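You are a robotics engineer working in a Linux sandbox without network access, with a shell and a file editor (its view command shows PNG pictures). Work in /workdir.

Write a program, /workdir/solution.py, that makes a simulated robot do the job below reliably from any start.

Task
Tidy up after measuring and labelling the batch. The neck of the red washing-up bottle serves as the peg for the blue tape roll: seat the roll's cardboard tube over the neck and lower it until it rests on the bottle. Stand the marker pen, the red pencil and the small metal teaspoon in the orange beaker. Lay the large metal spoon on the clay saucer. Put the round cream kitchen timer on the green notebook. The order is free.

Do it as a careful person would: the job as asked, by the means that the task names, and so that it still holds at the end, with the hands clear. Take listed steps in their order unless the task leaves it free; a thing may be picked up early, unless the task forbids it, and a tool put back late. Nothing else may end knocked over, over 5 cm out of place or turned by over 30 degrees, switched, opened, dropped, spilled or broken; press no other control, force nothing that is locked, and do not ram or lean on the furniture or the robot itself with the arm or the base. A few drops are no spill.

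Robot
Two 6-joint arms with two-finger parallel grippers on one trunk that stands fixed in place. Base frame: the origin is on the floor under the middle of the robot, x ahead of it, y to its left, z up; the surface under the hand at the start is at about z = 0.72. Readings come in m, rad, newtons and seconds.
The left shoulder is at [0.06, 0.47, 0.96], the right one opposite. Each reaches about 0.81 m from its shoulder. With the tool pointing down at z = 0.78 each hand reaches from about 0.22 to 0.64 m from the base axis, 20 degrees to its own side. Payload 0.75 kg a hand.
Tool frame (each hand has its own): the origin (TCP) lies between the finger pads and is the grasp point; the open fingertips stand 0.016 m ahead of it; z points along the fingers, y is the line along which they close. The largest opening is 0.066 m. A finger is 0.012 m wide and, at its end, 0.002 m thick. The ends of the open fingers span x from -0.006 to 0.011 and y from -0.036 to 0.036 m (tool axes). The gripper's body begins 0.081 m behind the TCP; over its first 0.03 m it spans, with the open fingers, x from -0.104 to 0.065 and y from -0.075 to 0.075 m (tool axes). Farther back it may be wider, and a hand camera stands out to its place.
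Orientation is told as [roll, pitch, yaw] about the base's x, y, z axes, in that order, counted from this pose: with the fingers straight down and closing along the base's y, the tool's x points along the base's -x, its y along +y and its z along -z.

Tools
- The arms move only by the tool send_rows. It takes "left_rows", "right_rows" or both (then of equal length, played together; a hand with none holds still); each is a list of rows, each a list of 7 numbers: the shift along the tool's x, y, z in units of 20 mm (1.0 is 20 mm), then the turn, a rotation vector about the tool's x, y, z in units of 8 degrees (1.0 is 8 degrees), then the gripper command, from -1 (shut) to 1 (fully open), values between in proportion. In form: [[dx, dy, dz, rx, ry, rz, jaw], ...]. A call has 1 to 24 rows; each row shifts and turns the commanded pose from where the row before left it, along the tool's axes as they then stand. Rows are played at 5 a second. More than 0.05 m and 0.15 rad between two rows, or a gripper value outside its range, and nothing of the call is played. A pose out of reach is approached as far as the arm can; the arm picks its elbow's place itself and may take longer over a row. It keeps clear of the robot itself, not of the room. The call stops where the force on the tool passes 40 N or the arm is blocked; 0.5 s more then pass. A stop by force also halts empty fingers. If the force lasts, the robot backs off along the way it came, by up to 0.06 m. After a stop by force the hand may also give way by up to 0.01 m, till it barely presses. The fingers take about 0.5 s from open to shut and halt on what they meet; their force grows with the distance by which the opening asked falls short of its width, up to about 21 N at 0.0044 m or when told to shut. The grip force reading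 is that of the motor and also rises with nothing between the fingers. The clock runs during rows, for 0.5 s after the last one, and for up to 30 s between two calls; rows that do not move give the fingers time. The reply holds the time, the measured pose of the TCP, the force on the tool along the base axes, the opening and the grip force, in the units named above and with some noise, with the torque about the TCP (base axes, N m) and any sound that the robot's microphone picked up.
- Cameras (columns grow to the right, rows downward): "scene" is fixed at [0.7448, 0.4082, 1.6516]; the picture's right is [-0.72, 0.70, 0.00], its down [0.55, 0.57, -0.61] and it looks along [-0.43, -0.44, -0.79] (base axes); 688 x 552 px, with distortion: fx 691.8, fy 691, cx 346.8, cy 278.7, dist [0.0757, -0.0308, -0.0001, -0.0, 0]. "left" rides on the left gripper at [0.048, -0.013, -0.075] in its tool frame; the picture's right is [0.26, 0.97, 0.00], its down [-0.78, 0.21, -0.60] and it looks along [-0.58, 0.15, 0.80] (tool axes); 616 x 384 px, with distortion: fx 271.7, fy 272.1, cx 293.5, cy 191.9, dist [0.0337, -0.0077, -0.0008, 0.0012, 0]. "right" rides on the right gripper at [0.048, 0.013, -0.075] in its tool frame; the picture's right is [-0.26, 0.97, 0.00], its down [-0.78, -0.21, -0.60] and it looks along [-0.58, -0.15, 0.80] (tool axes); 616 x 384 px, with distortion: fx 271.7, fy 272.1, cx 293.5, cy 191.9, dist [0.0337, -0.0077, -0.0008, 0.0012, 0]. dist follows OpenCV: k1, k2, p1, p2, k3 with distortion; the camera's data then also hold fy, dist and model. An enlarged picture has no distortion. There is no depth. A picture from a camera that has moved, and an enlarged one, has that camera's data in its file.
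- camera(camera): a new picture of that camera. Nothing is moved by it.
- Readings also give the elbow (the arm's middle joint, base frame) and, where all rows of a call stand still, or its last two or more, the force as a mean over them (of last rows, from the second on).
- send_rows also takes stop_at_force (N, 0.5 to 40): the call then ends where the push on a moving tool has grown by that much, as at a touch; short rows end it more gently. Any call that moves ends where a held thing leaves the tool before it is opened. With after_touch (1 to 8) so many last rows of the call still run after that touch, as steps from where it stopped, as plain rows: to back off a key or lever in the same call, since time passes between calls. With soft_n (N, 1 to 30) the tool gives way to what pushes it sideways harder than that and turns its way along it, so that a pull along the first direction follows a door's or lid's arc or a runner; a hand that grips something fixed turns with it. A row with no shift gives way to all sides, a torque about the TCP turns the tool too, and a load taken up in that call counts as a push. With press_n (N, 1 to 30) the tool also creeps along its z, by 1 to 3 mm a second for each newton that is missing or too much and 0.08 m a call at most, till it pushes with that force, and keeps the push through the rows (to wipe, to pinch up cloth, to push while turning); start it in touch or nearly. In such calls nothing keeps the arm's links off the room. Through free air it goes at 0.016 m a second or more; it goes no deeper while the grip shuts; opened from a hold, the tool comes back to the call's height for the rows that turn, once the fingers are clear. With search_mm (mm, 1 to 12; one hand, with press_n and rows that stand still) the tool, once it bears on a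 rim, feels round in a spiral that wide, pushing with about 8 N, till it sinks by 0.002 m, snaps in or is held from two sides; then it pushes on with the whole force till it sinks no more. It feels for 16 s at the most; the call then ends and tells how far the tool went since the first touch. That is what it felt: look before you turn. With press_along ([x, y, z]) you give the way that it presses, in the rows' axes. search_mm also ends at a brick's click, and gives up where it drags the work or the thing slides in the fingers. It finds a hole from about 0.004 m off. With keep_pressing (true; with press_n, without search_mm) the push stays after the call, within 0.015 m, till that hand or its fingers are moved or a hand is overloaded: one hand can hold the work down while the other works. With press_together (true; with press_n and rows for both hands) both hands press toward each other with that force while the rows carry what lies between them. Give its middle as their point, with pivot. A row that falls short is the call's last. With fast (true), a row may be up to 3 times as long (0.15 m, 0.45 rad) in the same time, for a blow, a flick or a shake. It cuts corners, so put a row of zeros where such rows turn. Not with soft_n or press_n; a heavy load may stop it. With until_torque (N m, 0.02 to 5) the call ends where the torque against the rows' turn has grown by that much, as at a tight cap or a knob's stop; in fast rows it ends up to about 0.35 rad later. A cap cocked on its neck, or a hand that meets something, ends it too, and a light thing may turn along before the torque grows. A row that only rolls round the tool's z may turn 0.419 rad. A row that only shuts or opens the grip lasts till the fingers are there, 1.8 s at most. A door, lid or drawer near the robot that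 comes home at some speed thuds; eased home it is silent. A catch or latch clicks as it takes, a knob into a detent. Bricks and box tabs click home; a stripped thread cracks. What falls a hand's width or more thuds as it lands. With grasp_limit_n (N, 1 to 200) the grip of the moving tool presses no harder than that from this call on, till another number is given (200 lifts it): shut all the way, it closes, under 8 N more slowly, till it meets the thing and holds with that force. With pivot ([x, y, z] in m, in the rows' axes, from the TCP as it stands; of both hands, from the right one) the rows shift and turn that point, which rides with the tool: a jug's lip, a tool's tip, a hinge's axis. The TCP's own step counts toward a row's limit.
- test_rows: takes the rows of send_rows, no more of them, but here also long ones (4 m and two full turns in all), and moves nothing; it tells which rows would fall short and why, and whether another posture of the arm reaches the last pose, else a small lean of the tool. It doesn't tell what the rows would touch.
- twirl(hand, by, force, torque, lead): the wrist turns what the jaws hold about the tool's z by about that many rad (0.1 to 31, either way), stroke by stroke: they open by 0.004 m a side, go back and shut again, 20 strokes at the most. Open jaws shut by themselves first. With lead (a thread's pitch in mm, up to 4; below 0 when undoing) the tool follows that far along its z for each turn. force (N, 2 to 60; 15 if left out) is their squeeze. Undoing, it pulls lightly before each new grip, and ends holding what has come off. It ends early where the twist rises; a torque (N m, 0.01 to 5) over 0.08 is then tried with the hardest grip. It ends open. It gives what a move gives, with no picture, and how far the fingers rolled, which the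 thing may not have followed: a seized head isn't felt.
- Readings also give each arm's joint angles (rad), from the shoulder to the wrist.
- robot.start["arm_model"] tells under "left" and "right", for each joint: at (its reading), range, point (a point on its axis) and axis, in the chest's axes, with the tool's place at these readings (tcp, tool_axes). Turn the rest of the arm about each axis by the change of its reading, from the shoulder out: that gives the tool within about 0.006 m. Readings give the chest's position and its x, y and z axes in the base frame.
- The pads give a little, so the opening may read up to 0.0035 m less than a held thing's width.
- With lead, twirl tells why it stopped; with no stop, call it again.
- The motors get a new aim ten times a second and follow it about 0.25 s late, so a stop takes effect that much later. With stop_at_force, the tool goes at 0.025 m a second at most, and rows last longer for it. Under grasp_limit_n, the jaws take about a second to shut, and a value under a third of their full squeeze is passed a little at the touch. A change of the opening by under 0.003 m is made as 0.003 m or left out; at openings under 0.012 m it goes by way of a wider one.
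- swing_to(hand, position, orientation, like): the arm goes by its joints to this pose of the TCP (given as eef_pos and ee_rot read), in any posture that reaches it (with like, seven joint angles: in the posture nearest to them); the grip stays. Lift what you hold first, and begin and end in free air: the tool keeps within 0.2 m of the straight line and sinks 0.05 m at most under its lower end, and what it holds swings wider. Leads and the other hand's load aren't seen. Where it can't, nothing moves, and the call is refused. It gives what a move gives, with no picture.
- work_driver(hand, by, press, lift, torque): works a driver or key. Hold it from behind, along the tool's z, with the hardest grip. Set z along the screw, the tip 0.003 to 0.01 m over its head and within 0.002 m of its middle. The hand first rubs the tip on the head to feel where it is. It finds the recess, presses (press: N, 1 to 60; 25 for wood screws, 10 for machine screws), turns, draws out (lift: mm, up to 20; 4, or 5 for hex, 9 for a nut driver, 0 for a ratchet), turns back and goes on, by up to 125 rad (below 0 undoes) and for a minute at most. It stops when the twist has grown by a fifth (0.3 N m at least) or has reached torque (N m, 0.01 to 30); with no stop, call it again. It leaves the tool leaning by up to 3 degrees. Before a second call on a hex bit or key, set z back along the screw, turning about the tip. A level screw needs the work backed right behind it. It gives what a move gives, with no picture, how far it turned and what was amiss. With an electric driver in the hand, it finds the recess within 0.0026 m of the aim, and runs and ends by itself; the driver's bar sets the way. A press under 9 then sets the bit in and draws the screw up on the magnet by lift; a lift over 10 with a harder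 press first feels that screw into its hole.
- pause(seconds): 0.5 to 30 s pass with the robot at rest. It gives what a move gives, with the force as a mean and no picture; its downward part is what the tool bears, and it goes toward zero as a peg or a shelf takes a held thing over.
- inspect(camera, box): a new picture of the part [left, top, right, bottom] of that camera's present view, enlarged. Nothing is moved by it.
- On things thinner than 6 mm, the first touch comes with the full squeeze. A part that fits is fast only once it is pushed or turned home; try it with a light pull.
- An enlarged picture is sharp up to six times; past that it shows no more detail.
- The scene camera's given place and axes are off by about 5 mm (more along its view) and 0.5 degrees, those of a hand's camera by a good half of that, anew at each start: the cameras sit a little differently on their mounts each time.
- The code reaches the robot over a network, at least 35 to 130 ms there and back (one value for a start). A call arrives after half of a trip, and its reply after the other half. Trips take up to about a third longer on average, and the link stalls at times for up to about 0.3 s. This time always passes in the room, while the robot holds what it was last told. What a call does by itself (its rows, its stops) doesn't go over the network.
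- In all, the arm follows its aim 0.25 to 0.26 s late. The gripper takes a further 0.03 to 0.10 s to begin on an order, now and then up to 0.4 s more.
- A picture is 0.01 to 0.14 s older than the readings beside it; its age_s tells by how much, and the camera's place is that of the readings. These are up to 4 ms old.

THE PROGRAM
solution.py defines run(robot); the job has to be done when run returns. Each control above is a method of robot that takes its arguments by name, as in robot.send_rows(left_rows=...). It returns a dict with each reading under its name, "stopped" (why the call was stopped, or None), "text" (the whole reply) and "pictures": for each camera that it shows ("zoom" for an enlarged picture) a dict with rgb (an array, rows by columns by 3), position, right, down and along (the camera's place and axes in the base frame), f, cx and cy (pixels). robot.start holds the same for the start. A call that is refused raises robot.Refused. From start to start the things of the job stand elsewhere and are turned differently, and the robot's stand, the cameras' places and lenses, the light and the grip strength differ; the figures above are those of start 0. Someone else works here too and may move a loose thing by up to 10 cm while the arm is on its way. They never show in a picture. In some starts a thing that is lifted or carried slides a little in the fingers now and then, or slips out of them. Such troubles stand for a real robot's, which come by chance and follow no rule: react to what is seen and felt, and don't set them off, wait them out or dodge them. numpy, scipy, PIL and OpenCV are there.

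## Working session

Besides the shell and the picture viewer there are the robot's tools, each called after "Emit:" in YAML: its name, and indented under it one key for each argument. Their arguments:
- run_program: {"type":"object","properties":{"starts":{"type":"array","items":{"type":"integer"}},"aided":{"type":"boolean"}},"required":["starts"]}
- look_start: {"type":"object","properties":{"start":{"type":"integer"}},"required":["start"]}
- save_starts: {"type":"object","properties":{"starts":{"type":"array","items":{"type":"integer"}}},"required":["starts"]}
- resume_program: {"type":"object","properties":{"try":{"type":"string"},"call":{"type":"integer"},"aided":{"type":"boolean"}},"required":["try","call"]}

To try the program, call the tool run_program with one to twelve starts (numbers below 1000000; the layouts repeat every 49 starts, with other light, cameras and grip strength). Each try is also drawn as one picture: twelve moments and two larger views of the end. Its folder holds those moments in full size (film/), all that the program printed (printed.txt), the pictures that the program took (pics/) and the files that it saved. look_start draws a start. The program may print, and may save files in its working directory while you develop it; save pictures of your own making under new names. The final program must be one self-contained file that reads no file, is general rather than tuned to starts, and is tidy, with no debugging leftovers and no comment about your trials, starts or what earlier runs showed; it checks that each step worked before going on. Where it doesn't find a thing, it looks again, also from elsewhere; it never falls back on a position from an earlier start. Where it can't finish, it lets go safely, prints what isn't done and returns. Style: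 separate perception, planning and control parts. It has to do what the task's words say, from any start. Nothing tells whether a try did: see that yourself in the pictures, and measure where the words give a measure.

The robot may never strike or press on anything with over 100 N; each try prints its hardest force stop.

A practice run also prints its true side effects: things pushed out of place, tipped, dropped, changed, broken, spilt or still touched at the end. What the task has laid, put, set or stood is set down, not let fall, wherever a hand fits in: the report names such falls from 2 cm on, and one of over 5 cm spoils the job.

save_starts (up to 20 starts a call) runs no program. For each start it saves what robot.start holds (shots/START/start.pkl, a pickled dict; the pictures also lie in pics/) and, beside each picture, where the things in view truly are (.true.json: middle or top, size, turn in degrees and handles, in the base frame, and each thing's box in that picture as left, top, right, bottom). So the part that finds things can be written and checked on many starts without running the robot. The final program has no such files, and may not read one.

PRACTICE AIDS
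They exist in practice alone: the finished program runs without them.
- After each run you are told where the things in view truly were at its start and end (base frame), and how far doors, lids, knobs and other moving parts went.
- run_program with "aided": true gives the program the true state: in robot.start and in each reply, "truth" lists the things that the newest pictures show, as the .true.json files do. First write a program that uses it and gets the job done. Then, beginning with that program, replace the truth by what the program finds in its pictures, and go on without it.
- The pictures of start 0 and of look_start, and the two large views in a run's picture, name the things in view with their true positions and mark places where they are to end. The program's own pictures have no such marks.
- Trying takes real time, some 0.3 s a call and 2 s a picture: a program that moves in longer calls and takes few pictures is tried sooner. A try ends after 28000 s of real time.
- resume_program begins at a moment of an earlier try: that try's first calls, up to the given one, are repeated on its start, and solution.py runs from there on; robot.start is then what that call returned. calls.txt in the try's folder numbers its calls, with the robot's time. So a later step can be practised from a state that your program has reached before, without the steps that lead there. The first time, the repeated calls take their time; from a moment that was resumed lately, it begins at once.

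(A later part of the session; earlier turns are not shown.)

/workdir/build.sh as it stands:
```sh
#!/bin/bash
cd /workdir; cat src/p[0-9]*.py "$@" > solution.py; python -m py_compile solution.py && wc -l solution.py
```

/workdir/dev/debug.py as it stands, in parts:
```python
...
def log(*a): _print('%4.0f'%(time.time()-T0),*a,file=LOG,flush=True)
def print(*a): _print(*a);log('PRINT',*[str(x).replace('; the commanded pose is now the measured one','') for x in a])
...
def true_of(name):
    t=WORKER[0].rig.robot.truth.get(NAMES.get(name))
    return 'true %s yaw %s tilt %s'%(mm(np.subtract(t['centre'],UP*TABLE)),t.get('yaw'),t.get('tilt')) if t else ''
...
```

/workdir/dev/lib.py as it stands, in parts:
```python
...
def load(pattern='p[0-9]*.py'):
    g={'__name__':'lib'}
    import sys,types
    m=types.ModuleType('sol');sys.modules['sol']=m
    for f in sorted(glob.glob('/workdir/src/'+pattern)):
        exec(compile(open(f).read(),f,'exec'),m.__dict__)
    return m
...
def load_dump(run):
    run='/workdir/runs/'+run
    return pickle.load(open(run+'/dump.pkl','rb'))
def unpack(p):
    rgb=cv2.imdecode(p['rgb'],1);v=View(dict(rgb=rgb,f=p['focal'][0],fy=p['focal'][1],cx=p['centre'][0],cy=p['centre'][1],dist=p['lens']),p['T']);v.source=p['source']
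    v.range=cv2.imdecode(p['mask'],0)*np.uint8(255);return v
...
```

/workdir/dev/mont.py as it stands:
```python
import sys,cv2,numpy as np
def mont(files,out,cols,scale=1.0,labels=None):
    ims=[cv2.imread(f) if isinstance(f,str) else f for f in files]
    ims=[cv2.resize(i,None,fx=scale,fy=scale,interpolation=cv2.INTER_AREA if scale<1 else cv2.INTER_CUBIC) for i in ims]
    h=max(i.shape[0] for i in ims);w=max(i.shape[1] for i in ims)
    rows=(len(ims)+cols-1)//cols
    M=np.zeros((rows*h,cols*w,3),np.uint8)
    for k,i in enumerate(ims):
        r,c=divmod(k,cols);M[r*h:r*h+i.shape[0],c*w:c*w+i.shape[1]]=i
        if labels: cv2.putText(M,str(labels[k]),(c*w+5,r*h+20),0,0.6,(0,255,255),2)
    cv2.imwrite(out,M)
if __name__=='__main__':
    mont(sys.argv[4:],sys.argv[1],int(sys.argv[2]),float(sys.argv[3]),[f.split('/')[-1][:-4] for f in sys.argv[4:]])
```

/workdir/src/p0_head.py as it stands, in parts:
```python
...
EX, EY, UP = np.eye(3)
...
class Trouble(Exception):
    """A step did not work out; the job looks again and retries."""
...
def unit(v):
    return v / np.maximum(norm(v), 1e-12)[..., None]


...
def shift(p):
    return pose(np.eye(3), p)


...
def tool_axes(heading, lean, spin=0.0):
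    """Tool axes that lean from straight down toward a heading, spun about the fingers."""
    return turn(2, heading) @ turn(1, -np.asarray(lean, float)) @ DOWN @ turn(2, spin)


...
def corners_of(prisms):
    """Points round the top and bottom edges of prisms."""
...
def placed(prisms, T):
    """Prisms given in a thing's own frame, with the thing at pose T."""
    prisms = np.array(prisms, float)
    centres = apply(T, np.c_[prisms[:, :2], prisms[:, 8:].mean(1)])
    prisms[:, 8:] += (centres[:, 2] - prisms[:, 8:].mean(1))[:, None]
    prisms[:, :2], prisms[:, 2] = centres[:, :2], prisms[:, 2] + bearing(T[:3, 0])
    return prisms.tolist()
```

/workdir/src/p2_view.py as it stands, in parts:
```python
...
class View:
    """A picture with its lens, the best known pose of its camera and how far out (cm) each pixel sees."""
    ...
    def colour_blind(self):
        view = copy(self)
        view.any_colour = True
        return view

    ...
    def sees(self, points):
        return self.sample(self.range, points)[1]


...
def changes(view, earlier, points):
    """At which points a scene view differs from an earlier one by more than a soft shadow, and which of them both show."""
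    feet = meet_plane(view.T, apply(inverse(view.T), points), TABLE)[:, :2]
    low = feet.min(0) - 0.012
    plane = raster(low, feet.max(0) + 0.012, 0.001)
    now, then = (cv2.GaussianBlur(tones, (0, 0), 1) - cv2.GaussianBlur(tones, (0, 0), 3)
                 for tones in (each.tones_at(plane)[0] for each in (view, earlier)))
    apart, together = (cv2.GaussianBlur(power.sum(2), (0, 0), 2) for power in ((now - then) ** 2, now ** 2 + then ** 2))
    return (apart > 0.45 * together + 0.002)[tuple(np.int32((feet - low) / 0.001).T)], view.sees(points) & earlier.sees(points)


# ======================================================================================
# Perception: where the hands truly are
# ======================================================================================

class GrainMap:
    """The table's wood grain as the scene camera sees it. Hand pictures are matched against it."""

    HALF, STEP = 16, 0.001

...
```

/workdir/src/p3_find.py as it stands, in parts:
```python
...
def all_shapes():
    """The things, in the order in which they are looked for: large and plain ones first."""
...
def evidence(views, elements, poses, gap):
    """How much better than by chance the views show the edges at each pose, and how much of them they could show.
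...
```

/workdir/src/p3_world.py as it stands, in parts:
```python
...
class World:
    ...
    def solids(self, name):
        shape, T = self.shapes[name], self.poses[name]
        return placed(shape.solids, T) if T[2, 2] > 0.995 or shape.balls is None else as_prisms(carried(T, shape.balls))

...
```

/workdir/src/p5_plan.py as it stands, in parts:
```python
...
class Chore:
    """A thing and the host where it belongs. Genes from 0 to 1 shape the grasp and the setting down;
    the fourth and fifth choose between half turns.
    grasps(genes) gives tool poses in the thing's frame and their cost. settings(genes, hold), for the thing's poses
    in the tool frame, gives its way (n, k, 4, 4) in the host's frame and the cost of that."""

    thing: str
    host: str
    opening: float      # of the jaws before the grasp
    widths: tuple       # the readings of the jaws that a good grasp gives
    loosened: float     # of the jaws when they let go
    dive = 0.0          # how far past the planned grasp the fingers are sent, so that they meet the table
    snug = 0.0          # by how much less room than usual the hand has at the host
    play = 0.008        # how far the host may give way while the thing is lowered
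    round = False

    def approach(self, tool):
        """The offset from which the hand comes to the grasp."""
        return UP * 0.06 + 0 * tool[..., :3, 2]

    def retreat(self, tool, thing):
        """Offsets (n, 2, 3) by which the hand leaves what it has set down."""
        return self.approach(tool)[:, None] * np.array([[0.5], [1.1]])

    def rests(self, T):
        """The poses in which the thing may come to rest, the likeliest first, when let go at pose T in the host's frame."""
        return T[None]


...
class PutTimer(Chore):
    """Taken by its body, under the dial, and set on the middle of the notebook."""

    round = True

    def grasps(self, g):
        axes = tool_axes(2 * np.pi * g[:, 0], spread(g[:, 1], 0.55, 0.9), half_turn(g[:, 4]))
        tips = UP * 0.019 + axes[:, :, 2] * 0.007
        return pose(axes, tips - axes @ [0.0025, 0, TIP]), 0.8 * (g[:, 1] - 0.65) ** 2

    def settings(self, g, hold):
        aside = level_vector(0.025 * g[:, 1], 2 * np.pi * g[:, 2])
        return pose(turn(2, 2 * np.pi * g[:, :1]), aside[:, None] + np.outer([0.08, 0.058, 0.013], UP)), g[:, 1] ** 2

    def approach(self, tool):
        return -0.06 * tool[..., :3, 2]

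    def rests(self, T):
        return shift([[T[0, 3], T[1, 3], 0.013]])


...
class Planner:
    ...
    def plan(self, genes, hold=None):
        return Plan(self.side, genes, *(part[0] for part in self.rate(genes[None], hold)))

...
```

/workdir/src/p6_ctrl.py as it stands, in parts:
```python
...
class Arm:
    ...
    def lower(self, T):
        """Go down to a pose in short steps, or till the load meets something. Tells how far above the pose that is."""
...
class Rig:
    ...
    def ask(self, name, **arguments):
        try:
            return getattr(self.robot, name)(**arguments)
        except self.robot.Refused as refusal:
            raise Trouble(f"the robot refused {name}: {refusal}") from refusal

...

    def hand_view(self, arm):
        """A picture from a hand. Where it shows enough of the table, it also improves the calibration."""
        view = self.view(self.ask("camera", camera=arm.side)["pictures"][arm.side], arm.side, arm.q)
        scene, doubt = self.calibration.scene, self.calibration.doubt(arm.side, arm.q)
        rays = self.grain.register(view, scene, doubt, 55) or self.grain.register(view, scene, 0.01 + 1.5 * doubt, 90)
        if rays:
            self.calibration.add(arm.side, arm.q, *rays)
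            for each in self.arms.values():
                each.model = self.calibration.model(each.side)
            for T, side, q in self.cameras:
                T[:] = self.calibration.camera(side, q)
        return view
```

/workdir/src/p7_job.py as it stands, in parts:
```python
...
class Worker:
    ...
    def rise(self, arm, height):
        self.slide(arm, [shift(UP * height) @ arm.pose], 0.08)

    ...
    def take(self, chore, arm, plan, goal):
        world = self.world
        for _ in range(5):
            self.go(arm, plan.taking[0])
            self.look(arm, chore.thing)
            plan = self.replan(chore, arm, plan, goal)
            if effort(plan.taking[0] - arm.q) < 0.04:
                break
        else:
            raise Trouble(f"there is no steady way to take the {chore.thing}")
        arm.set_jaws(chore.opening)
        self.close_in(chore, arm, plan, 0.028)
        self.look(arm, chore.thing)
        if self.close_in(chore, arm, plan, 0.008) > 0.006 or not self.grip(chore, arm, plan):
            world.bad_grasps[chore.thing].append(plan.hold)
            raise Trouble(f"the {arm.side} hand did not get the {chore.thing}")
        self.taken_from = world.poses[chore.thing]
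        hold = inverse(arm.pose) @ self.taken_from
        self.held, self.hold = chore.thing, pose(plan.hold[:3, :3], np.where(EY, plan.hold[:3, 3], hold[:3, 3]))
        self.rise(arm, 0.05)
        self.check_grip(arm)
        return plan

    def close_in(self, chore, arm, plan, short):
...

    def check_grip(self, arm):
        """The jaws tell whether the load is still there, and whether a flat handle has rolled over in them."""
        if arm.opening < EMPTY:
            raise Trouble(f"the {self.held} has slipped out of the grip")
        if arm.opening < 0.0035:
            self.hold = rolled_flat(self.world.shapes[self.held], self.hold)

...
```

View /workdir/dev/m.png

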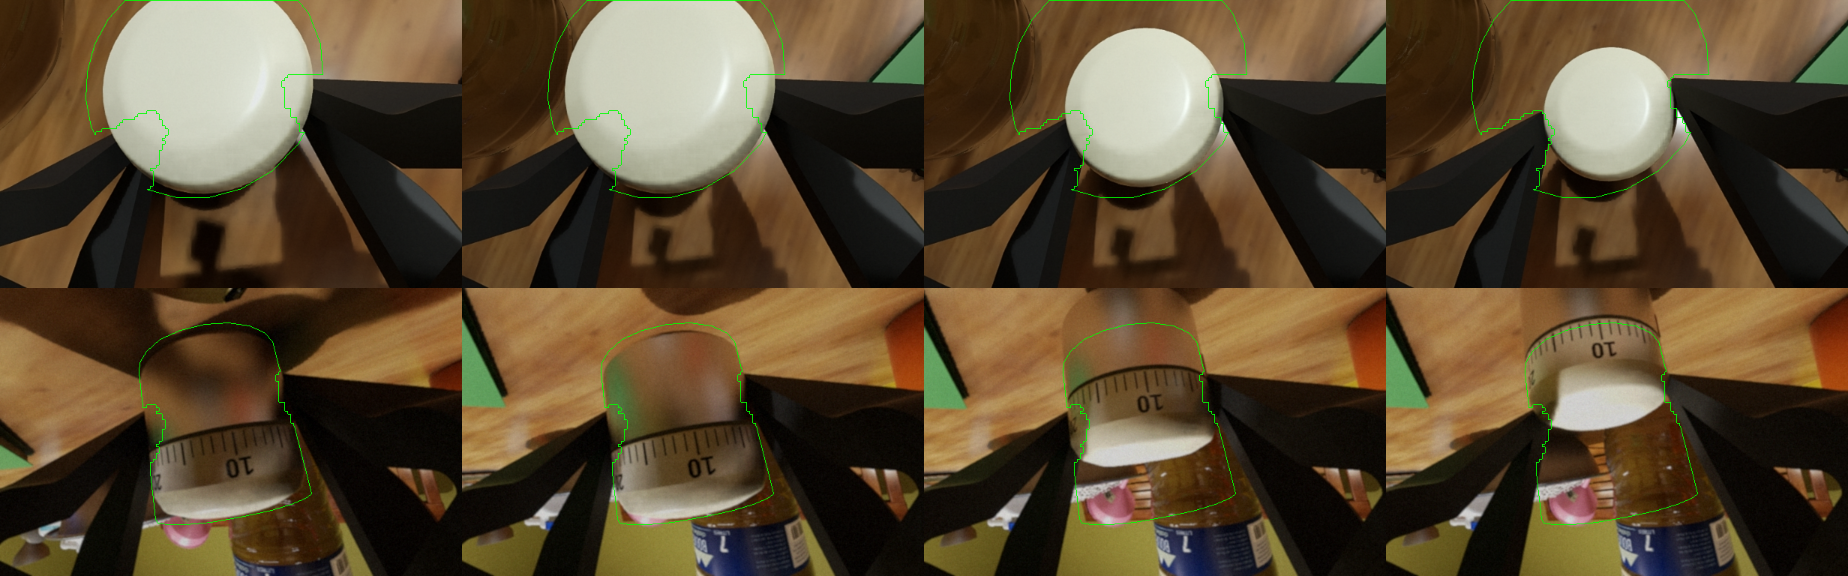

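```bash
cd /workdir && cat src/p3_find.py
```

```text
# ======================================================================================
# Perception: what the things look like
# ======================================================================================

BEAKER_FLOOR, BEAKER_RIM = 0.004, 0.115


def colour(*ways):
    """One or two sets of weights on log red, green and blue, either of which rises by about 1.5 onto a thing."""
    return np.array([ways[0], ways[-1]], float)


BLUE, GREEN, RED, ORANGE = colour([-1.5, 0, 1.5]), colour([-4, 4, 0]), colour([2.5, -2.5, 0]), colour([4, -1, -3])
PALE, BRIGHT, DARK = colour([-2.5, 0, 3.3]), colour([-0.7, 0, 3.3]), colour([-2.3, 0, 0])
METAL, CLAY, DUSTY = colour([-2.5, 0, 0], [-2, 0, 3]), colour([7, -7, 0], [2.5, 0, 0]), colour([-5, 8, 0])


def edges(at, tangent, tint, front=0.0, back=0.0, radius=0.0, span=0.0, slack=0.0):
    """Edge elements (n, 8, 3). Each shows while its front faces the eye and its back does not. With a radius it is
    the side of a rod, which a span flattens. Slack is how far the real edge may be from it."""
    sizes = np.multiply.outer(radius, EX) + np.multiply.outer(slack, EY)
    return np.stack(np.broadcast_arrays(at, tangent, *tint, front, back, span, sizes), 1).astype(np.float32)


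def border(at, face, outward, tint, crease=False, slack=0.0):
    """The border of a face: a marking on it, or a crease that shows only against what lies behind."""
    return edges(at, np.cross(face, outward), tint, face, outward * crease, slack=slack)


def rim(z, radius, tint, count=24, crease=False, slack=0.0):
    """A circle on an upward face."""
    return border(circle(count) * radius + UP * z, UP, circle(count), tint, crease, slack)


def band(z, radius, tint, toward, count=16, crease=False, slack=0.0):
    """A circle round an upright wall, where the colour ends toward the top (1) or the bottom (-1)."""
    return border(circle(count) * radius + UP * z, circle(count), UP * toward, tint, crease, slack)


def flanks(z, radius, tint, span=0.0, slack=0.0):
    """Both sides of an upright body, which may be wider along x."""
    return np.vstack([edges(np.outer(z, UP), UP * way, tint, radius=radius, span=np.multiply.outer(span, EX), slack=slack)
                      for way in (1, -1)])


def laid(elements, height):
    """Edges of an upright body after it is laid along the x axis at a height."""
    elements[:, [0, 1, 4, 5, 6]] = elements[:, [0, 1, 4, 5, 6]] @ turn(1, np.pi / 2).T
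    elements[:, 0, 2] += height
    return elements


def spot(at, inner, outer, tint, count=8):
    """A patch of colour, told from a ring round it."""
    return edges(at + circle(count) * (inner + outer) / 2, np.cross(UP, circle(count)), tint, slack=(outer - inner) / 2)


@dataclass(eq=False)
class Shape:
    """A thing in its own frame: origin on the table under its middle, x along its length."""

    outline: np.ndarray     # all its edges
    core: np.ndarray        # a few edges that look alike at every turn about the hub
    solids: list            # prisms that hold it
    hub: float = 0.0
    turns: float = 0.0      # the angle after which it looks the same again; 0 if it is round
    balls: np.ndarray = None
    region: tuple = ((0.19, -0.68), (0.78, 0.48))

    @property
    def thin(self):
        return self.turns > np.pi

    @property
    def height(self):
        return max(solid[-1] for solid in self.solids)

    @property
    def width(self):
        return norm(corners_of(self.solids)[:, :2]).max()


def spoon_shape(scale):
    x, z, half = np.array([[-88, -75, -60, -40, -20, 0, 15, 28],
                           [2, 1.5, 3, 6, 10, 13.5, 16, 16.5],
                           [5.5, 5.7, 5.3, 4.6, 3.8, 3, 2.7, 2.9]]) * 0.001 * scale
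    along = np.linspace(x[0], x[-1], 16)
    spine, width = np.c_[along, 0 * along, np.interp(along, x, z)], np.interp(along, x, half)
    ring, size = circle(24)[np.r_[:11, 14:24]], np.array([0.0298, 0.0195, 0]) * scale
    bowl, across = np.array([0.0647, 0, 0.012]) * scale, np.cross(UP, unit(ring * size[[1, 0, 2]]))
    outline = [edges(spine, EX * way, METAL, radius=0.001, span=np.outer(width - 0.001, EY), slack=slack)
               for way in (1, -1) for slack in (0, 0.004)]
    outline += [edges(bowl + ring * size, across, METAL, UP), edges(bowl + ring * size, across, DARK, UP, slack=0.006)]
    outline += [edges(np.outer(np.linspace(-0.002, 0.002, 5), EY) + [-0.0945 * scale, 0, 0.002], -EY, METAL, slack=slack)
                for slack in (0, 0.002, 0.004)]
    balls = np.vstack([np.c_[spine, width], np.c_[bowl + ring[::2] * (size - [0.005, 0.005, 0]), [0.005] * 11],
                       np.r_[bowl - UP * 0.006 * scale, 0.006 * scale]])
    solids = [prism((-0.03 * scale, 0), 0, 0.017 * scale, 0.006 * scale, half=(0.06 * scale, 0)),
              prism(bowl, 0, 0.014 * scale, 0.02 * scale, half=(0.01 * scale, 0))]
    return Shape(np.vstack(outline), spot(bowl, 0.017 * scale, 0.034 * scale, METAL, 12), solids, bowl[0], 2 * np.pi, balls)


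def stick_shape(half_length, radius, outline, hub, tint):
    along = np.linspace(radius - half_length, half_length - radius, 20)
    balls = np.c_[along, 0 * along, 0 * along + radius, 0 * along + radius]
    return Shape(laid(np.vstack(outline), radius), spot([hub, 0, radius], 0, radius + 0.008, tint),
                 [prism((0, 0), 0, 2 * radius, radius, half=(half_length - radius, 0))], hub, 2 * np.pi, balls)


def marker_shape():
    ends = [part for z, way in ((-0.0675, -1), (0.0675, 1)) for part in (
        band(z, 0.008, DARK, way, 8, crease=True), border(circle(8) * 0.008 + UP * z, UP * way, circle(8), DARK, crease=True))]
    return stick_shape(0.0675, 0.009, [
        flanks(np.linspace(-0.055, 0.014, 10), 0.0087, PALE), flanks(np.r_[-0.064, np.linspace(0.022, 0.062, 7)], 0.0093, DARK),
        band(0.0185, 0.009, DARK, -1, 12), band(-0.06, 0.009, DARK, 1, 12), *ends], 0.043, DARK)


def pencil_shape():
    return stick_shape(0.086, 0.00375, [
        flanks(np.linspace(-0.06, 0.069, 16), 0.00375, RED), band(-0.063, 0.0035, RED, -1, 8), band(0.0725, 0.0035, RED, 1, 8),
        flanks(np.linspace(-0.084, -0.079, 3), 0.0035, colour(PALE[0], RED[0])), band(-0.077, 0.0035, RED, 1, 8)], 0.005, RED)


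def bottle_shape():
    z = np.array([10, 25, 105, 115, 125, 135, 145, 160, 175, 188]) * 0.001
    wide = np.array([39, 39, 39, 39, 39, 37, 34, 27, 20, 15]) * 0.001
    deep = np.array([25, 25, 25, 25, 25, 23, 21, 18.5, 16.5, 14]) * 0.001
    outline = [flanks(z, deep, RED, wide - deep, slack=0.002), flanks([0.197, 0.2, 0.204, 0.208], 0.015, PALE),
               band(0.195, 0.015, PALE, -1), rim(0.21, 0.015, PALE, 16, crease=True)]
    solids = [prism((0, 0), 0, top, deep[k], half=(wide[k] - deep[k], 0)) for k, top in enumerate(z[5:], 4)]
    solids += [prism((0, 0), 0, 0.21, 0.0155), prism((0, 0), 0, 0.225, 0.01)]
    core = [flanks(z[2:], (wide + deep)[2:] / 2, RED, slack=0.012), flanks([0.2, 0.207], 0.015, PALE, slack=0.008)]
    return Shape(np.vstack(outline), np.vstack(core), solids, turns=np.pi)


def notebook_shape():
    half, along = np.array([0.0745, 0.105, 0]), np.linspace(-0.9, 0.9, 12)[:, None]
    sides = [border((out + along * np.cross(UP, out)) * half + UP * 0.013, UP, out, GREEN, slack=slack)
             for out in (EX, EY, -EX, -EY) for slack in (0.003, 0.012)]
    return Shape(np.vstack(sides), spot(UP * 0.013, 0.066, 0.135, GREEN, 24), [prism((0, 0), 0, 0.013, 0.003, half=half)], turns=np.pi)


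def round_shape(outline, solids, **more):
    outline = np.vstack(outline)
    return Shape(outline, outline[::2], solids, **more)


def all_shapes():
    """The things, in the order in which they are looked for: large and plain ones first."""
    wall, lit, deep = np.linspace(0.01, 0.105, 10), colour(ORANGE[0], -DARK[0]), colour(ORANGE[0], 1.5 * DARK[0])
    return {
        "bottle": bottle_shape(),
        "vinegar": round_shape(
            [band(0.178, 0.093, BLUE, -1, 48, slack=0.006), band(0.247, 0.093, BLUE, 1, 48, slack=0.006),
             rim(0.39, 0.026, PALE, crease=True, slack=0.004), flanks([0.365, 0.375, 0.385], 0.026, PALE, slack=0.004)],
            [prism((0, 0), 0, 0.33, 0.096), prism((0, 0), 0, 0.36, 0.07), prism((0, 0), 0, 0.39, 0.03)],
            region=((0.64, -0.46), (0.86, -0.11))),
        "basin": round_shape(
            [rim(0.105, 0.16, BLUE * 2, 64, slack=0.008), rim(0.105, 0.13, PALE, 32, slack=0.045)],
            [prism((0, 0), 0, 0.11, 0.165), prism((0, 0), 0, 0.15, 0.12)], region=((0.6, -0.74), (0.82, -0.4))),
        "beaker": round_shape(
            [rim(0.115, 0.044, lit, 32, crease=True), flanks(wall, 0.0355 + 0.074 * wall, lit),
             band(0, 0.0355, lit, -1, crease=True), rim(0.115, 0.0415, deep, 24)],
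            [prism((0, 0), 0, 0.06, 0.04, hole=0.033), prism((0, 0), 0.06, 0.115, 0.044, hole=0.039)]),
        "timer": round_shape(
            [edges(circle(40) * 0.024 + UP * 0.053, np.cross(UP, circle(40)), BRIGHT, back=circle(40), radius=0.006),
             spot(UP * 0.06, 0.015, 0.042, BRIGHT, 16), flanks([0.01, 0.02, 0.03, 0.04, 0.045, 0.05], 0.0305, colour(BRIGHT[0], DARK[0])),
             band(0.0358, 0.031, DARK, 1, 16)],
            [prism((0, 0), 0, 0.06, 0.031)],
            balls=np.vstack([np.c_[circle(8) * 0.016 + UP * z, [0.015] * 8] for z in (0.015, 0.045)])),
        "tape": round_shape(
            [rim(0.025, 0.056, BLUE, 32, crease=True), rim(0.025, 0.041, -BLUE, 32), flanks([0.006, 0.019], 0.056, BLUE),
             band(0, 0.056, BLUE, -1, 32, crease=True)],
            [prism((0, 0), 0, 0.025, 0.056, hole=0.038)],
            balls=np.vstack([np.c_[circle(24) * 0.047 + UP * z, [0.009] * 24] for z in (0.007, 0.018)])),
        "saucer": round_shape(
            [rim(0.026, 0.075, CLAY, 48), rim(0.026, 0.075, CLAY, 24, slack=0.012), rim(0.006, 0.06, DUSTY, 24, crease=True)],
            [prism((0, 0), 0, 0.028, 0.075, hole=0.062)]),
        "notebook": notebook_shape(),
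        "marker": marker_shape(),
        "pencil": pencil_shape(),
        "spoon": spoon_shape(1.0),
        "teaspoon": spoon_shape(0.741)}


# ======================================================================================
# Perception: finding things
# ======================================================================================

CHANCE_FIT, CLEAR_FIT = 0.3, 0.72
RELUCTANCE = 2.0        # evidence that it takes to believe in a shift of 1 m


def astride(view, elements, poses, gap):
    """For each pose and edge, a point just inside and one just outside of it, and whether it faces the view."""
    at, tangent, _, _, front, back, span, sizes = np.moveaxis(elements, 1, 0)
    poses = np.float32(poses)
    sight = np.float32(apply(inverse(poses), view.eye[None])) - at
    across = np.cross(tangent, sight)
    distance = np.sqrt(np.einsum("kni,kni->kn", across, across)) + np.float32(1e-6)
    across /= distance[..., None]
    radius = sizes[:, 0] + np.abs(along_each(across, span))
    shows = (along_each(sight, front) >= 0) & (along_each(sight, back) <= 0) & (distance > 1.3 * radius)
    radius /= np.sqrt(np.maximum(1 - (radius / distance) ** 2, 0.4))
    gap = np.maximum(np.maximum(sizes[:, 1], np.float32(gap)), distance * np.float32(1.2 / view.focal[0]))
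    offsets = np.stack([np.where(radius > 0, np.maximum(radius - gap, 0), -gap), radius + gap])
    return apply(poses, at + across * offsets[..., None]), shows


def contrasts(view, elements, poses, gap):
    """For each pose and edge, how clearly (-1 to 1) the view shows that edge, and whether it could."""
    points, shows = astride(view, elements, poses, gap)
    tones, seen = view.tones_at(points)
    step = tones[0] - tones[1]
    rise = 2.5 * (norm(step) - 0.1) if view.any_colour else np.maximum(*(along_each(step, elements[:, k]) for k in (2, 3)))
    return np.tanh(rise), shows & seen[0] & seen[1]


def along_each(vectors, directions):
    return np.einsum("kni,ni->kn", vectors, directions)


def evidence(views, elements, poses, gap):
    """How much better than by chance the views show the edges at each pose, and how much of them they could show.
    A view counts by its sharpness at that place."""
    total, shown = np.zeros((2, len(poses)))
    middles = apply(poses, np.float64(elements[:, 0].mean(0, keepdims=True)))[:, 0]
    extent = norm(np.ptp(elements[:, 0], axis=0)) / 2
    for view in views:
        pixel = norm(middles - view.eye) / view.focal[0]
        beside = np.abs(view.project(middles) - view.size / 2) - view.size / 2
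        inside = np.flatnonzero(beside.max(1) < 1.5 * extent / pixel)
        for part in np.array_split(inside, len(inside) // 1500 + 1) if len(inside) else ():
            clear, seen = contrasts(view, elements, poses[part], gap)
            weight = 1.3 / (1 + (pixel[part] / max(0.001, 0.012 * extent)) ** 2)
            total[part] += weight * ((clear - CHANCE_FIT) * seen).mean(1)
            shown[part] += weight * seen.mean(1)
    return total, shown


@dataclass
class Sighting:
    T: np.ndarray
    evidence: float
    shown: float

    @property
    def fit(self):
        """Mean clearness of the edges that could be seen; it is low where few could."""
        return self.evidence / max(self.shown, 0.35) + CHANCE_FIT


def judge(shape, views, T):
    return Sighting(T, *(part[0] for part in evidence(views, shape.outline, T[None], 0.002)))


def displacement(shape, A, B):
    """How far the ends of a thing are apart between poses, on average."""
    ends = np.array([EX, -EX, EY, -EY])[:2 if shape.turns else 4] * shape.width
    return norm(apply(A, ends) - apply(B, ends)).mean(-1)


def polish(shape, views, T, moves, size=0.003):
    """Climb to the best fitting pose near T. Moves (n, 6) are the ways in which it may change, each about 1 m long."""
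    steps = np.array([np.zeros(len(moves)), *np.eye(len(moves)), *-np.eye(len(moves)),
                      *np.random.default_rng(0).normal(0, 0.8, (8 * len(moves), len(moves)))]) @ moves
    start = T
    for scale in size * 0.5 ** np.arange(int(np.log2(size / 0.0003)) + 1):
        for _ in range(6):
            poses = T @ pose(from_rotvec(steps[:, :3] * scale), steps[:, 3:] * scale)
            total, shown = evidence(views, shape.outline, poses, max(scale, 0.0012))
            best = np.argmax(total - RELUCTANCE * displacement(shape, poses, start))
            T = poses[best]
            if best == 0:
                break
    return Sighting(T, total[best], shown[best])


def level_moves(shape, T):
    """Shifts over the table and, unless it is round, turns about the vertical, in the axes of a thing at pose T."""
    x, y, z = T[:3, :3]
    return np.array([np.r_[0 * x, x], np.r_[0 * y, y], np.r_[z / shape.width, 0 * z]])[:3 if shape.turns else 2]


def best_of(values, count):
    return np.argsort(-values)[:count]


def likeliest(shape, views, poses, count=4):
    """A few distinct poses, out of many, that fit the views best."""
    if len(poses) > 3000:
        poses = poses[best_of(evidence(views, shape.outline[::3], poses, 0.004)[0], 2000)]
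    poses, found = poses[best_of(evidence(views, shape.outline, poses, 0.003)[0], 2000)], []
    while len(poses) and len(found) < count:
        found.append(poses[0])
        marks = apply(poses, np.outer([-1, 1], EX if shape.turns else UP) * 0.05)
        poses = poses[norm(marks - marks[0]).max(1) > 0.012]
    return found


def level_poses(shape, views, spots):
    """Poses worth trying for a thing that stands or lies as usual, with its hub on one of the spots."""
    spots = spots[best_of(evidence(views, shape.core, shift(spots - EX * shape.hub), 0.004)[0], 600)]
    yaws = np.arange(0, shape.turns + 1e-6, 0.06)
    return (pose(turn(2, yaws), spots[:, None]) @ shift(-EX * shape.hub)).reshape(-1, 4, 4)


def strongest(sightings):
    return max(sightings, key=lambda sighting: sighting.evidence)


def search(shape, leading, views, spots):
    """The best sighting of a thing on a level. The leading views propose and all views judge."""
    if not len(spots):
        return Sighting(np.eye(4), 0.0, 0.0)
    starts = likeliest(shape, leading, level_poses(shape, leading, spots))
    best = strongest(polish(shape, views, T, level_moves(shape, T)) for T in starts)
    if shape.thin:
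        T = best.T @ pose(turn(2, np.pi), 2 * shape.hub * EX)
        return strongest([best, polish(shape, views, T, level_moves(shape, T))])
    return best


def search_in_hand(shape, views, tool, hold):
    """The hold of a thing that may have slid or swung between the pads. It takes clear evidence to change it."""
    pads = shift([0.0025, 0, 0.012])
    axes, centre = hold[:3, :3], (inverse(hold) @ pads)[:3, 3]
    moves = np.vstack([np.c_[np.zeros((3, 3)), axes * [[1], [0.5], [1]]], np.r_[axes[1], np.cross(centre, axes[1])] / (2 * shape.width)])
    best = polish(shape, views, tool @ hold, moves, 0.0015)
    if best.fit < CLEAR_FIT:
        swing, across, along = combinations(np.arange(-0.72, 0.73, 0.03), np.arange(-0.006, 0.007, 0.003), np.arange(-0.018, 0.019, 0.003))
        lengthwise = unit(hold[:3, 0] * [1, 0, 1]) if shape.turns else EX
        slides = np.outer(along, lengthwise) + np.outer(across, np.cross(EY, lengthwise))
        poses = tool @ pads @ pose(turn(1, swing), np.zeros(3)) @ shift(slides) @ inverse(pads) @ hold
        other = strongest(polish(shape, views, T, moves) for T in likeliest(shape, views, poses, 3))
        best = other if other.fit > best.fit + 0.2 else best
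    return inverse(tool) @ best.T if best.fit > CLEAR_FIT else hold
```

```bash
cd /workdir/dev && cat > t66.py <<'E'
from lib import *
def detail(v):
    g=v.tones.astype(np.float32).sum(2)
    d=cv2.GaussianBlur(g,(0,0),2)-cv2.GaussianBlur(g,(0,0),6)
    return d
for run,src,n in (('047_start119','046_start119',8),('048_start99','046_start99',12)):
    P=pickle.load(open(f'/workdir/runs/{run}/probe.pkl','rb'))
    D=load_dump(src);e=D[n]
    hv=unpack(e['views'][1])
    hold=e['hold']
    sh=all_shapes()['timer']
    T=e['tools']['right']@hold
    V=[View(p,hv.T) for p in P]
    for v in V: v.range=hv.range
    cover=V[0].cover(corners_of(placed(sh.solids,T)))&(hv.range>0)
    for v in V:
        a,b=detail(V[0])[cover>0],detail(v)[cover>0]
        drops=np.arange(0,0.05,0.003)
        print('ncc %.2f'%np.corrcoef(a,b)[0,1])
        for vv in (v,v.colour_blind()):
            t,s=evidence([vv],sh.outline,shift(-np.outer(drops,UP))@T,0.002)
            print(np.round(t/np.maximum(s,.35)+.3,2),s[0])
E
python t66.py
```

```text
ncc 1.00
[0.94 0.81 0.51 0.45 0.41 0.39 0.39 0.37 0.33 0.32 0.29 0.28 0.28 0.28 0.26 0.24 0.23] 0.32138994953723454
[0.94 0.76 0.38 0.33 0.28 0.24 0.25 0.23 0.18 0.16 0.13 0.12 0.11 0.11 0.09 0.07 0.06] 0.32138994953723454
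ncc 0.78
[0.94 0.83 0.52 0.46 0.42 0.39 0.39 0.38 0.34 0.33 0.29 0.28 0.28 0.28 0.27 0.25 0.24] 0.32138994953723454
[0.94 0.8  0.41 0.34 0.29 0.25 0.25 0.24 0.19 0.18 0.14 0.13 0.13 0.13 0.11 0.09 0.07] 0.32138994953723454
ncc 0.03
[0.46 0.4  0.42 0.41 0.47 0.61 0.96 0.96 0.61 0.48 0.55 0.55 0.54 0.53 0.5  0.42 0.37] 0.32138994953723454
[0.55 0.58 0.49 0.4  0.42 0.57 0.97 0.96 0.52 0.39 0.45 0.45 0.44 0.42 0.39 0.29 0.22] 0.32138994953723454
ncc 0.01
[0.43 0.26 0.3  0.31 0.3  0.3  0.33 0.32 0.37 0.56 0.86 0.9  0.73 0.51 0.51 0.5  0.53] 0.32138994953723454
[0.61 0.54 0.47 0.34 0.35 0.35 0.41 0.41 0.42 0.55 0.98 0.96 0.79 0.51 0.49 0.47 0.45] 0.32138994953723454
ncc 1.00
[-0.37 -0.35 -0.21 -0.13  0.02 -0.   -0.03 -0.14 -0.03  0.06  0.12  0.14  0.32 -0.    0.11  0.17  0.06] 0.6556438457966205
[0.77 0.63 0.75 0.6  0.44 0.52 0.5  0.59 0.48 0.49 0.59 0.75 0.67 0.51 0.39 0.4  0.41] 0.6556438457966205
ncc 0.74
[-0.13 -0.2  -0.18 -0.09 -0.05  0.   -0.04 -0.12 -0.12 -0.08 -0.03 -0.09  0.3   0.19  0.17  0.2   0.21] 0.6556438457966205
[0.74 0.59 0.74 0.57 0.47 0.49 0.5  0.47 0.44 0.37 0.58 0.75 0.6  0.51 0.4  0.42 0.39] 0.6556438457966205
ncc -0.01
[ 0.15 -0.07  0.11 -0.09 -0.17  0.53  0.81  0.21  0.04 -0.09  0.07 -0.06 -0.12 -0.05 -0.11 -0.13  0.01] 0.6556438457966205
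[0.62 0.61 0.67 0.61 0.72 0.79 0.94 0.39 0.43 0.6  0.62 0.59 0.61 0.69 0.63 0.56 0.56] 0.6556438457966205
ncc 0.10
[ 0.07 -0.06  0.11  0.01 -0.24  0.06  0.06 -0.08  0.01  0.03  0.05  0.41  0.63  0.4   0.3   0.39  0.35] 0.6556438457966205
[0.68 0.62 0.64 0.67 0.69 0.65 0.57 0.63 0.72 0.64 0.59 0.62 0.93 0.69 0.44 0.43 0.46] 0.6556438457966205
```

```bash
cd /workdir/dev && cat > t66.py <<'E'
from lib import *
def detail(t,s):
    g=t.astype(np.float32).sum(2)
    return cv2.GaussianBlur(g,(0,0),s)-cv2.GaussianBlur(g,(0,0),3*s)
for run,src,n in (('047_start119','046_start119',8),('048_start99','046_start99',12)):
    P=pickle.load(open(f'/workdir/runs/{run}/probe.pkl','rb'))
    D=load_dump(src);e=D[n]
    hv=unpack(e['views'][1])
    sh=all_shapes()['timer']
    T=e['tools']['right']@e['hold']
    V=[View(p,hv.T) for p in P]
    cover=(V[0].cover(corners_of(placed(sh.solids,T)))&(hv.range>0))>0
    for s in (2,3,4,6,8):
        a=detail(V[0].tones,s)[cover]
        print(s,[round(np.corrcoef(a,detail(t,s)[cover])[0,1],2) for t in [v.tones for v in V[1:]]+[np.roll(V[1].tones,k,0) for k in (4,8,16,-4,-8,-16)]])
E
python t66.py; cd ../runs; for r in 02[2-9]* 03* 04[2-6]*; do l=$(grep -m1 "take call.*w 6[01]\|take call.*w 5[4-9]" $r/log.txt 2>/dev/null); echo "$r $l"; done | awk '{split($9,a,","); if (a[3]<55) print}' | head -20
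```

```text
2 [np.float64(0.78), np.float64(0.03), np.float64(0.01), np.float64(0.37), np.float64(0.21), np.float64(0.02), np.float64(0.5), np.float64(0.18), np.float64(-0.01)]
3 [np.float64(0.83), np.float64(0.12), np.float64(0.0), np.float64(0.53), np.float64(0.33), np.float64(0.06), np.float64(0.67), np.float64(0.4), np.float64(0.03)]
4 [np.float64(0.86), np.float64(0.22), np.float64(0.02), np.float64(0.64), np.float64(0.41), np.float64(0.12), np.float64(0.76), np.float64(0.55), np.float64(0.12)]
6 [np.float64(0.89), np.float64(0.37), np.float64(0.1), np.float64(0.75), np.float64(0.51), np.float64(0.23), np.float64(0.84), np.float64(0.71), np.float64(0.32)]
8 [np.float64(0.91), np.float64(0.44), np.float64(0.2), np.float64(0.8), np.float64(0.59), np.float64(0.32), np.float64(0.88), np.float64(0.79), np.float64(0.48)]
2 [np.float64(0.74), np.float64(-0.01), np.float64(0.1), np.float64(0.34), np.float64(-0.09), np.float64(0.01), np.float64(0.31), np.float64(-0.11), np.float64(-0.03)]
3 [np.float64(0.71), np.float64(0.01), np.float64(0.13), np.float64(0.49), np.float64(0.12), np.float64(-0.05), np.float64(0.47), np.float64(0.09), np.float64(-0.12)]
4 [np.float64(0.7), np.float64(0.04), np.float64(0.15), np.float64(0.58), np.float64(0.32), np.float64(0.03), np.float64(0.57), np.float64(0.29), np.float64(-0.07)]
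6 [np.float64(0.72), np.float64(0.05), np.float64(0.18), np.float64(0.66), np.float64(0.54), np.float64(0.3), np.float64(0.66), np.float64(0.52), np.float64(0.19)]
8 [np.float64(0.73), np.float64(0.03), np.float64(0.21), np.float64(0.7), np.float64(0.64), np.float64(0.46), np.float64(0.7), np.float64(0.63), np.float64(0.4)]
022_start5  231    take call 76 w 60.5 true 506,-169,51 yaw 36.0 tilt 2 
023_start5 
024_start5 
025_start5 
026_start5 
027_start5 
029_start61  267    take call 86 w 60.5 true 482,-212,52 yaw -16.0 tilt 2 
029_start66  255    take call 89 w 60.6 true 438,-100,50 yaw 115.0 tilt 2 
030_start57 
031_start57 
032_start57 
033_start57 
034_start57 
035_start23  290    take call 128 w 61.0 true 560,-167,45 yaw -154.0 tilt 2 
035_start57  234    take call 97 w 60.7 true 467,-191,51 yaw -174.0 tilt 2 
036_start22 
037_start22 
038_start22 
039_start2 
039_start22 
```

```bash
cd /workdir && python - <<'E'
import re
def sub(f,a,b):
    s=open(f).read();assert s.count(a)==1,(f,a,s.count(a));open(f,'w').write(s.replace(a,b))
sub('src/p2_view.py','''view.sees(points) & earlier.sees(points)

''','''view.sees(points) & earlier.sees(points)


def likeness(view, earlier, points):
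    """How well (-1 to 1) a hand's view agrees with an earlier one, where that showed a solid with these outer points."""
    inside = earlier.cover(points) * earlier.range > 0
    levels = [np.float32(each.tones).sum(2) for each in (view, earlier)]
    now, then = ((cv2.GaussianBlur(level, (0, 0), 4) - cv2.GaussianBlur(level, (0, 0), 12))[inside] for level in levels)
    return unit(now) @ unit(then) if inside.any() else 1.0

''')
sub('src/p6_ctrl.py','''    def hand_view(self, arm):
        """A picture from a hand. Where it shows enough of the table, it also improves the calibration."""
        view = self.view(self.ask("camera", camera=arm.side)["pictures"][arm.side], arm.side, arm.q)
''','''    def glance(self, arm):
        return self.view(self.ask("camera", camera=arm.side)["pictures"][arm.side], arm.side, arm.q)

    def hand_view(self, arm):
        """A picture from a hand. Where it shows enough of the table, it also improves the calibration."""
        view = self.glance(arm)
''')
sub('src/p7_job.py','''        self.rise(arm, 0.05)
        self.check_grip(arm)
        return plan
''','''        if not self.lift(chore, arm):
            world.bad_grasps[chore.thing].append(plan.hold)
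            raise Trouble(f"the {chore.thing} slid in the fingers and was stood back")
        return plan
''')
sub('src/p7_job.py','''    def check_grip(self, arm):''','''    def lift(self, chore, arm):
        """Tells whether the load came up firmly held. A tall one that slides down the fingers is stood back."""
        watchful = chore.tall and len(self.world.bad_grasps[chore.thing]) < 3
        grasp, before = arm.pose, self.rig.glance(arm) if watchful else None
        self.rise(arm, 0.05)
        self.check_grip(arm)
        if watchful and likeness(self.rig.glance(arm), before, corners_of(self.world.solids(self.held))) < 0.4:
            arm.lower(grasp)
            self.held = self.hold = None
        return self.held is not None

    def check_grip(self, arm):''')
sub('src/p5_plan.py','''    round = False
''','''    round = tall = False
''')
sub('src/p5_plan.py','''    round = True

    def grasps(self, g):
        axes = tool_axes(2 * np.pi * g[:, 0], spread''','''    round = tall = True

    def grasps(self, g):
        axes = tool_axes(2 * np.pi * g[:, 0], spread''')
E
cat >> dev/debug.py <<'E'
_likeness=likeness
def likeness(*a):
    r=_likeness(*a);log('   likeness %.2f'%r,true_of('timer'));return r
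E
./build.sh dev/debug.py; cd runs; for r in 0[234]*; do l=$(grep -m1 "take call.*w 6[01]\|take call.*w 5[4-9]" $r/log.txt 2>/dev/null); [ -n "$l" ] && echo "$r $l"; done | awk '{split($9,a,","); if (a[3]<58) print}' | head -20
```

```text
2252 solution.py
020_start10  238    take call 108 w 60.6 true 600,-235,57 yaw 170.0 tilt 1 
020_start11  170    take call 85 w 60.8 true 539,-122,56 yaw 146.0 tilt 1 
022_start16  258    take call 78 w 60.8 true 539,-260,57 yaw 97.0 tilt 2 
022_start2  250    take call 74 w 61.0 true 445,-205,55 yaw -82.0 tilt 2 
022_start5  231    take call 76 w 60.5 true 506,-169,51 yaw 36.0 tilt 2 
028_start53  216    take call 72 w 61.2 true 540,-233,57 yaw 29.0 tilt 1 
029_start61  267    take call 86 w 60.5 true 482,-212,52 yaw -16.0 tilt 2 
029_start66  255    take call 89 w 60.6 true 438,-100,50 yaw 115.0 tilt 2 
035_start20  224    take call 95 w 61.0 true 503,-259,55 yaw 6.0 tilt 2 
035_start23  290    take call 128 w 61.0 true 560,-167,45 yaw -154.0 tilt 2 
035_start57  234    take call 97 w 60.7 true 467,-191,51 yaw -174.0 tilt 2 
041_start2  224    take call 87 w 60.9 true 448,-204,54 yaw -83.0 tilt 2 
041_start5  252    take call 86 w 60.8 true 506,-170,52 yaw 36.0 tilt 2 
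041_start62  211    take call 84 w 60.8 true 541,-348,57 yaw 122.0 tilt 1 
042_start57  247    take call 98 w 60.4 true 469,-191,25 yaw -174.0 tilt 1 
044_start102  249    take call 78 w 61.1 true 542,-233,41 yaw 28.0 tilt 0 
046_start120  268    take call 96 w 60.5 true 515,-234,37 yaw 25.0 tilt 1 
046_start99  270    take call 95 w 60.8 true 529,-185,25 yaw 144.0 tilt 0 
```

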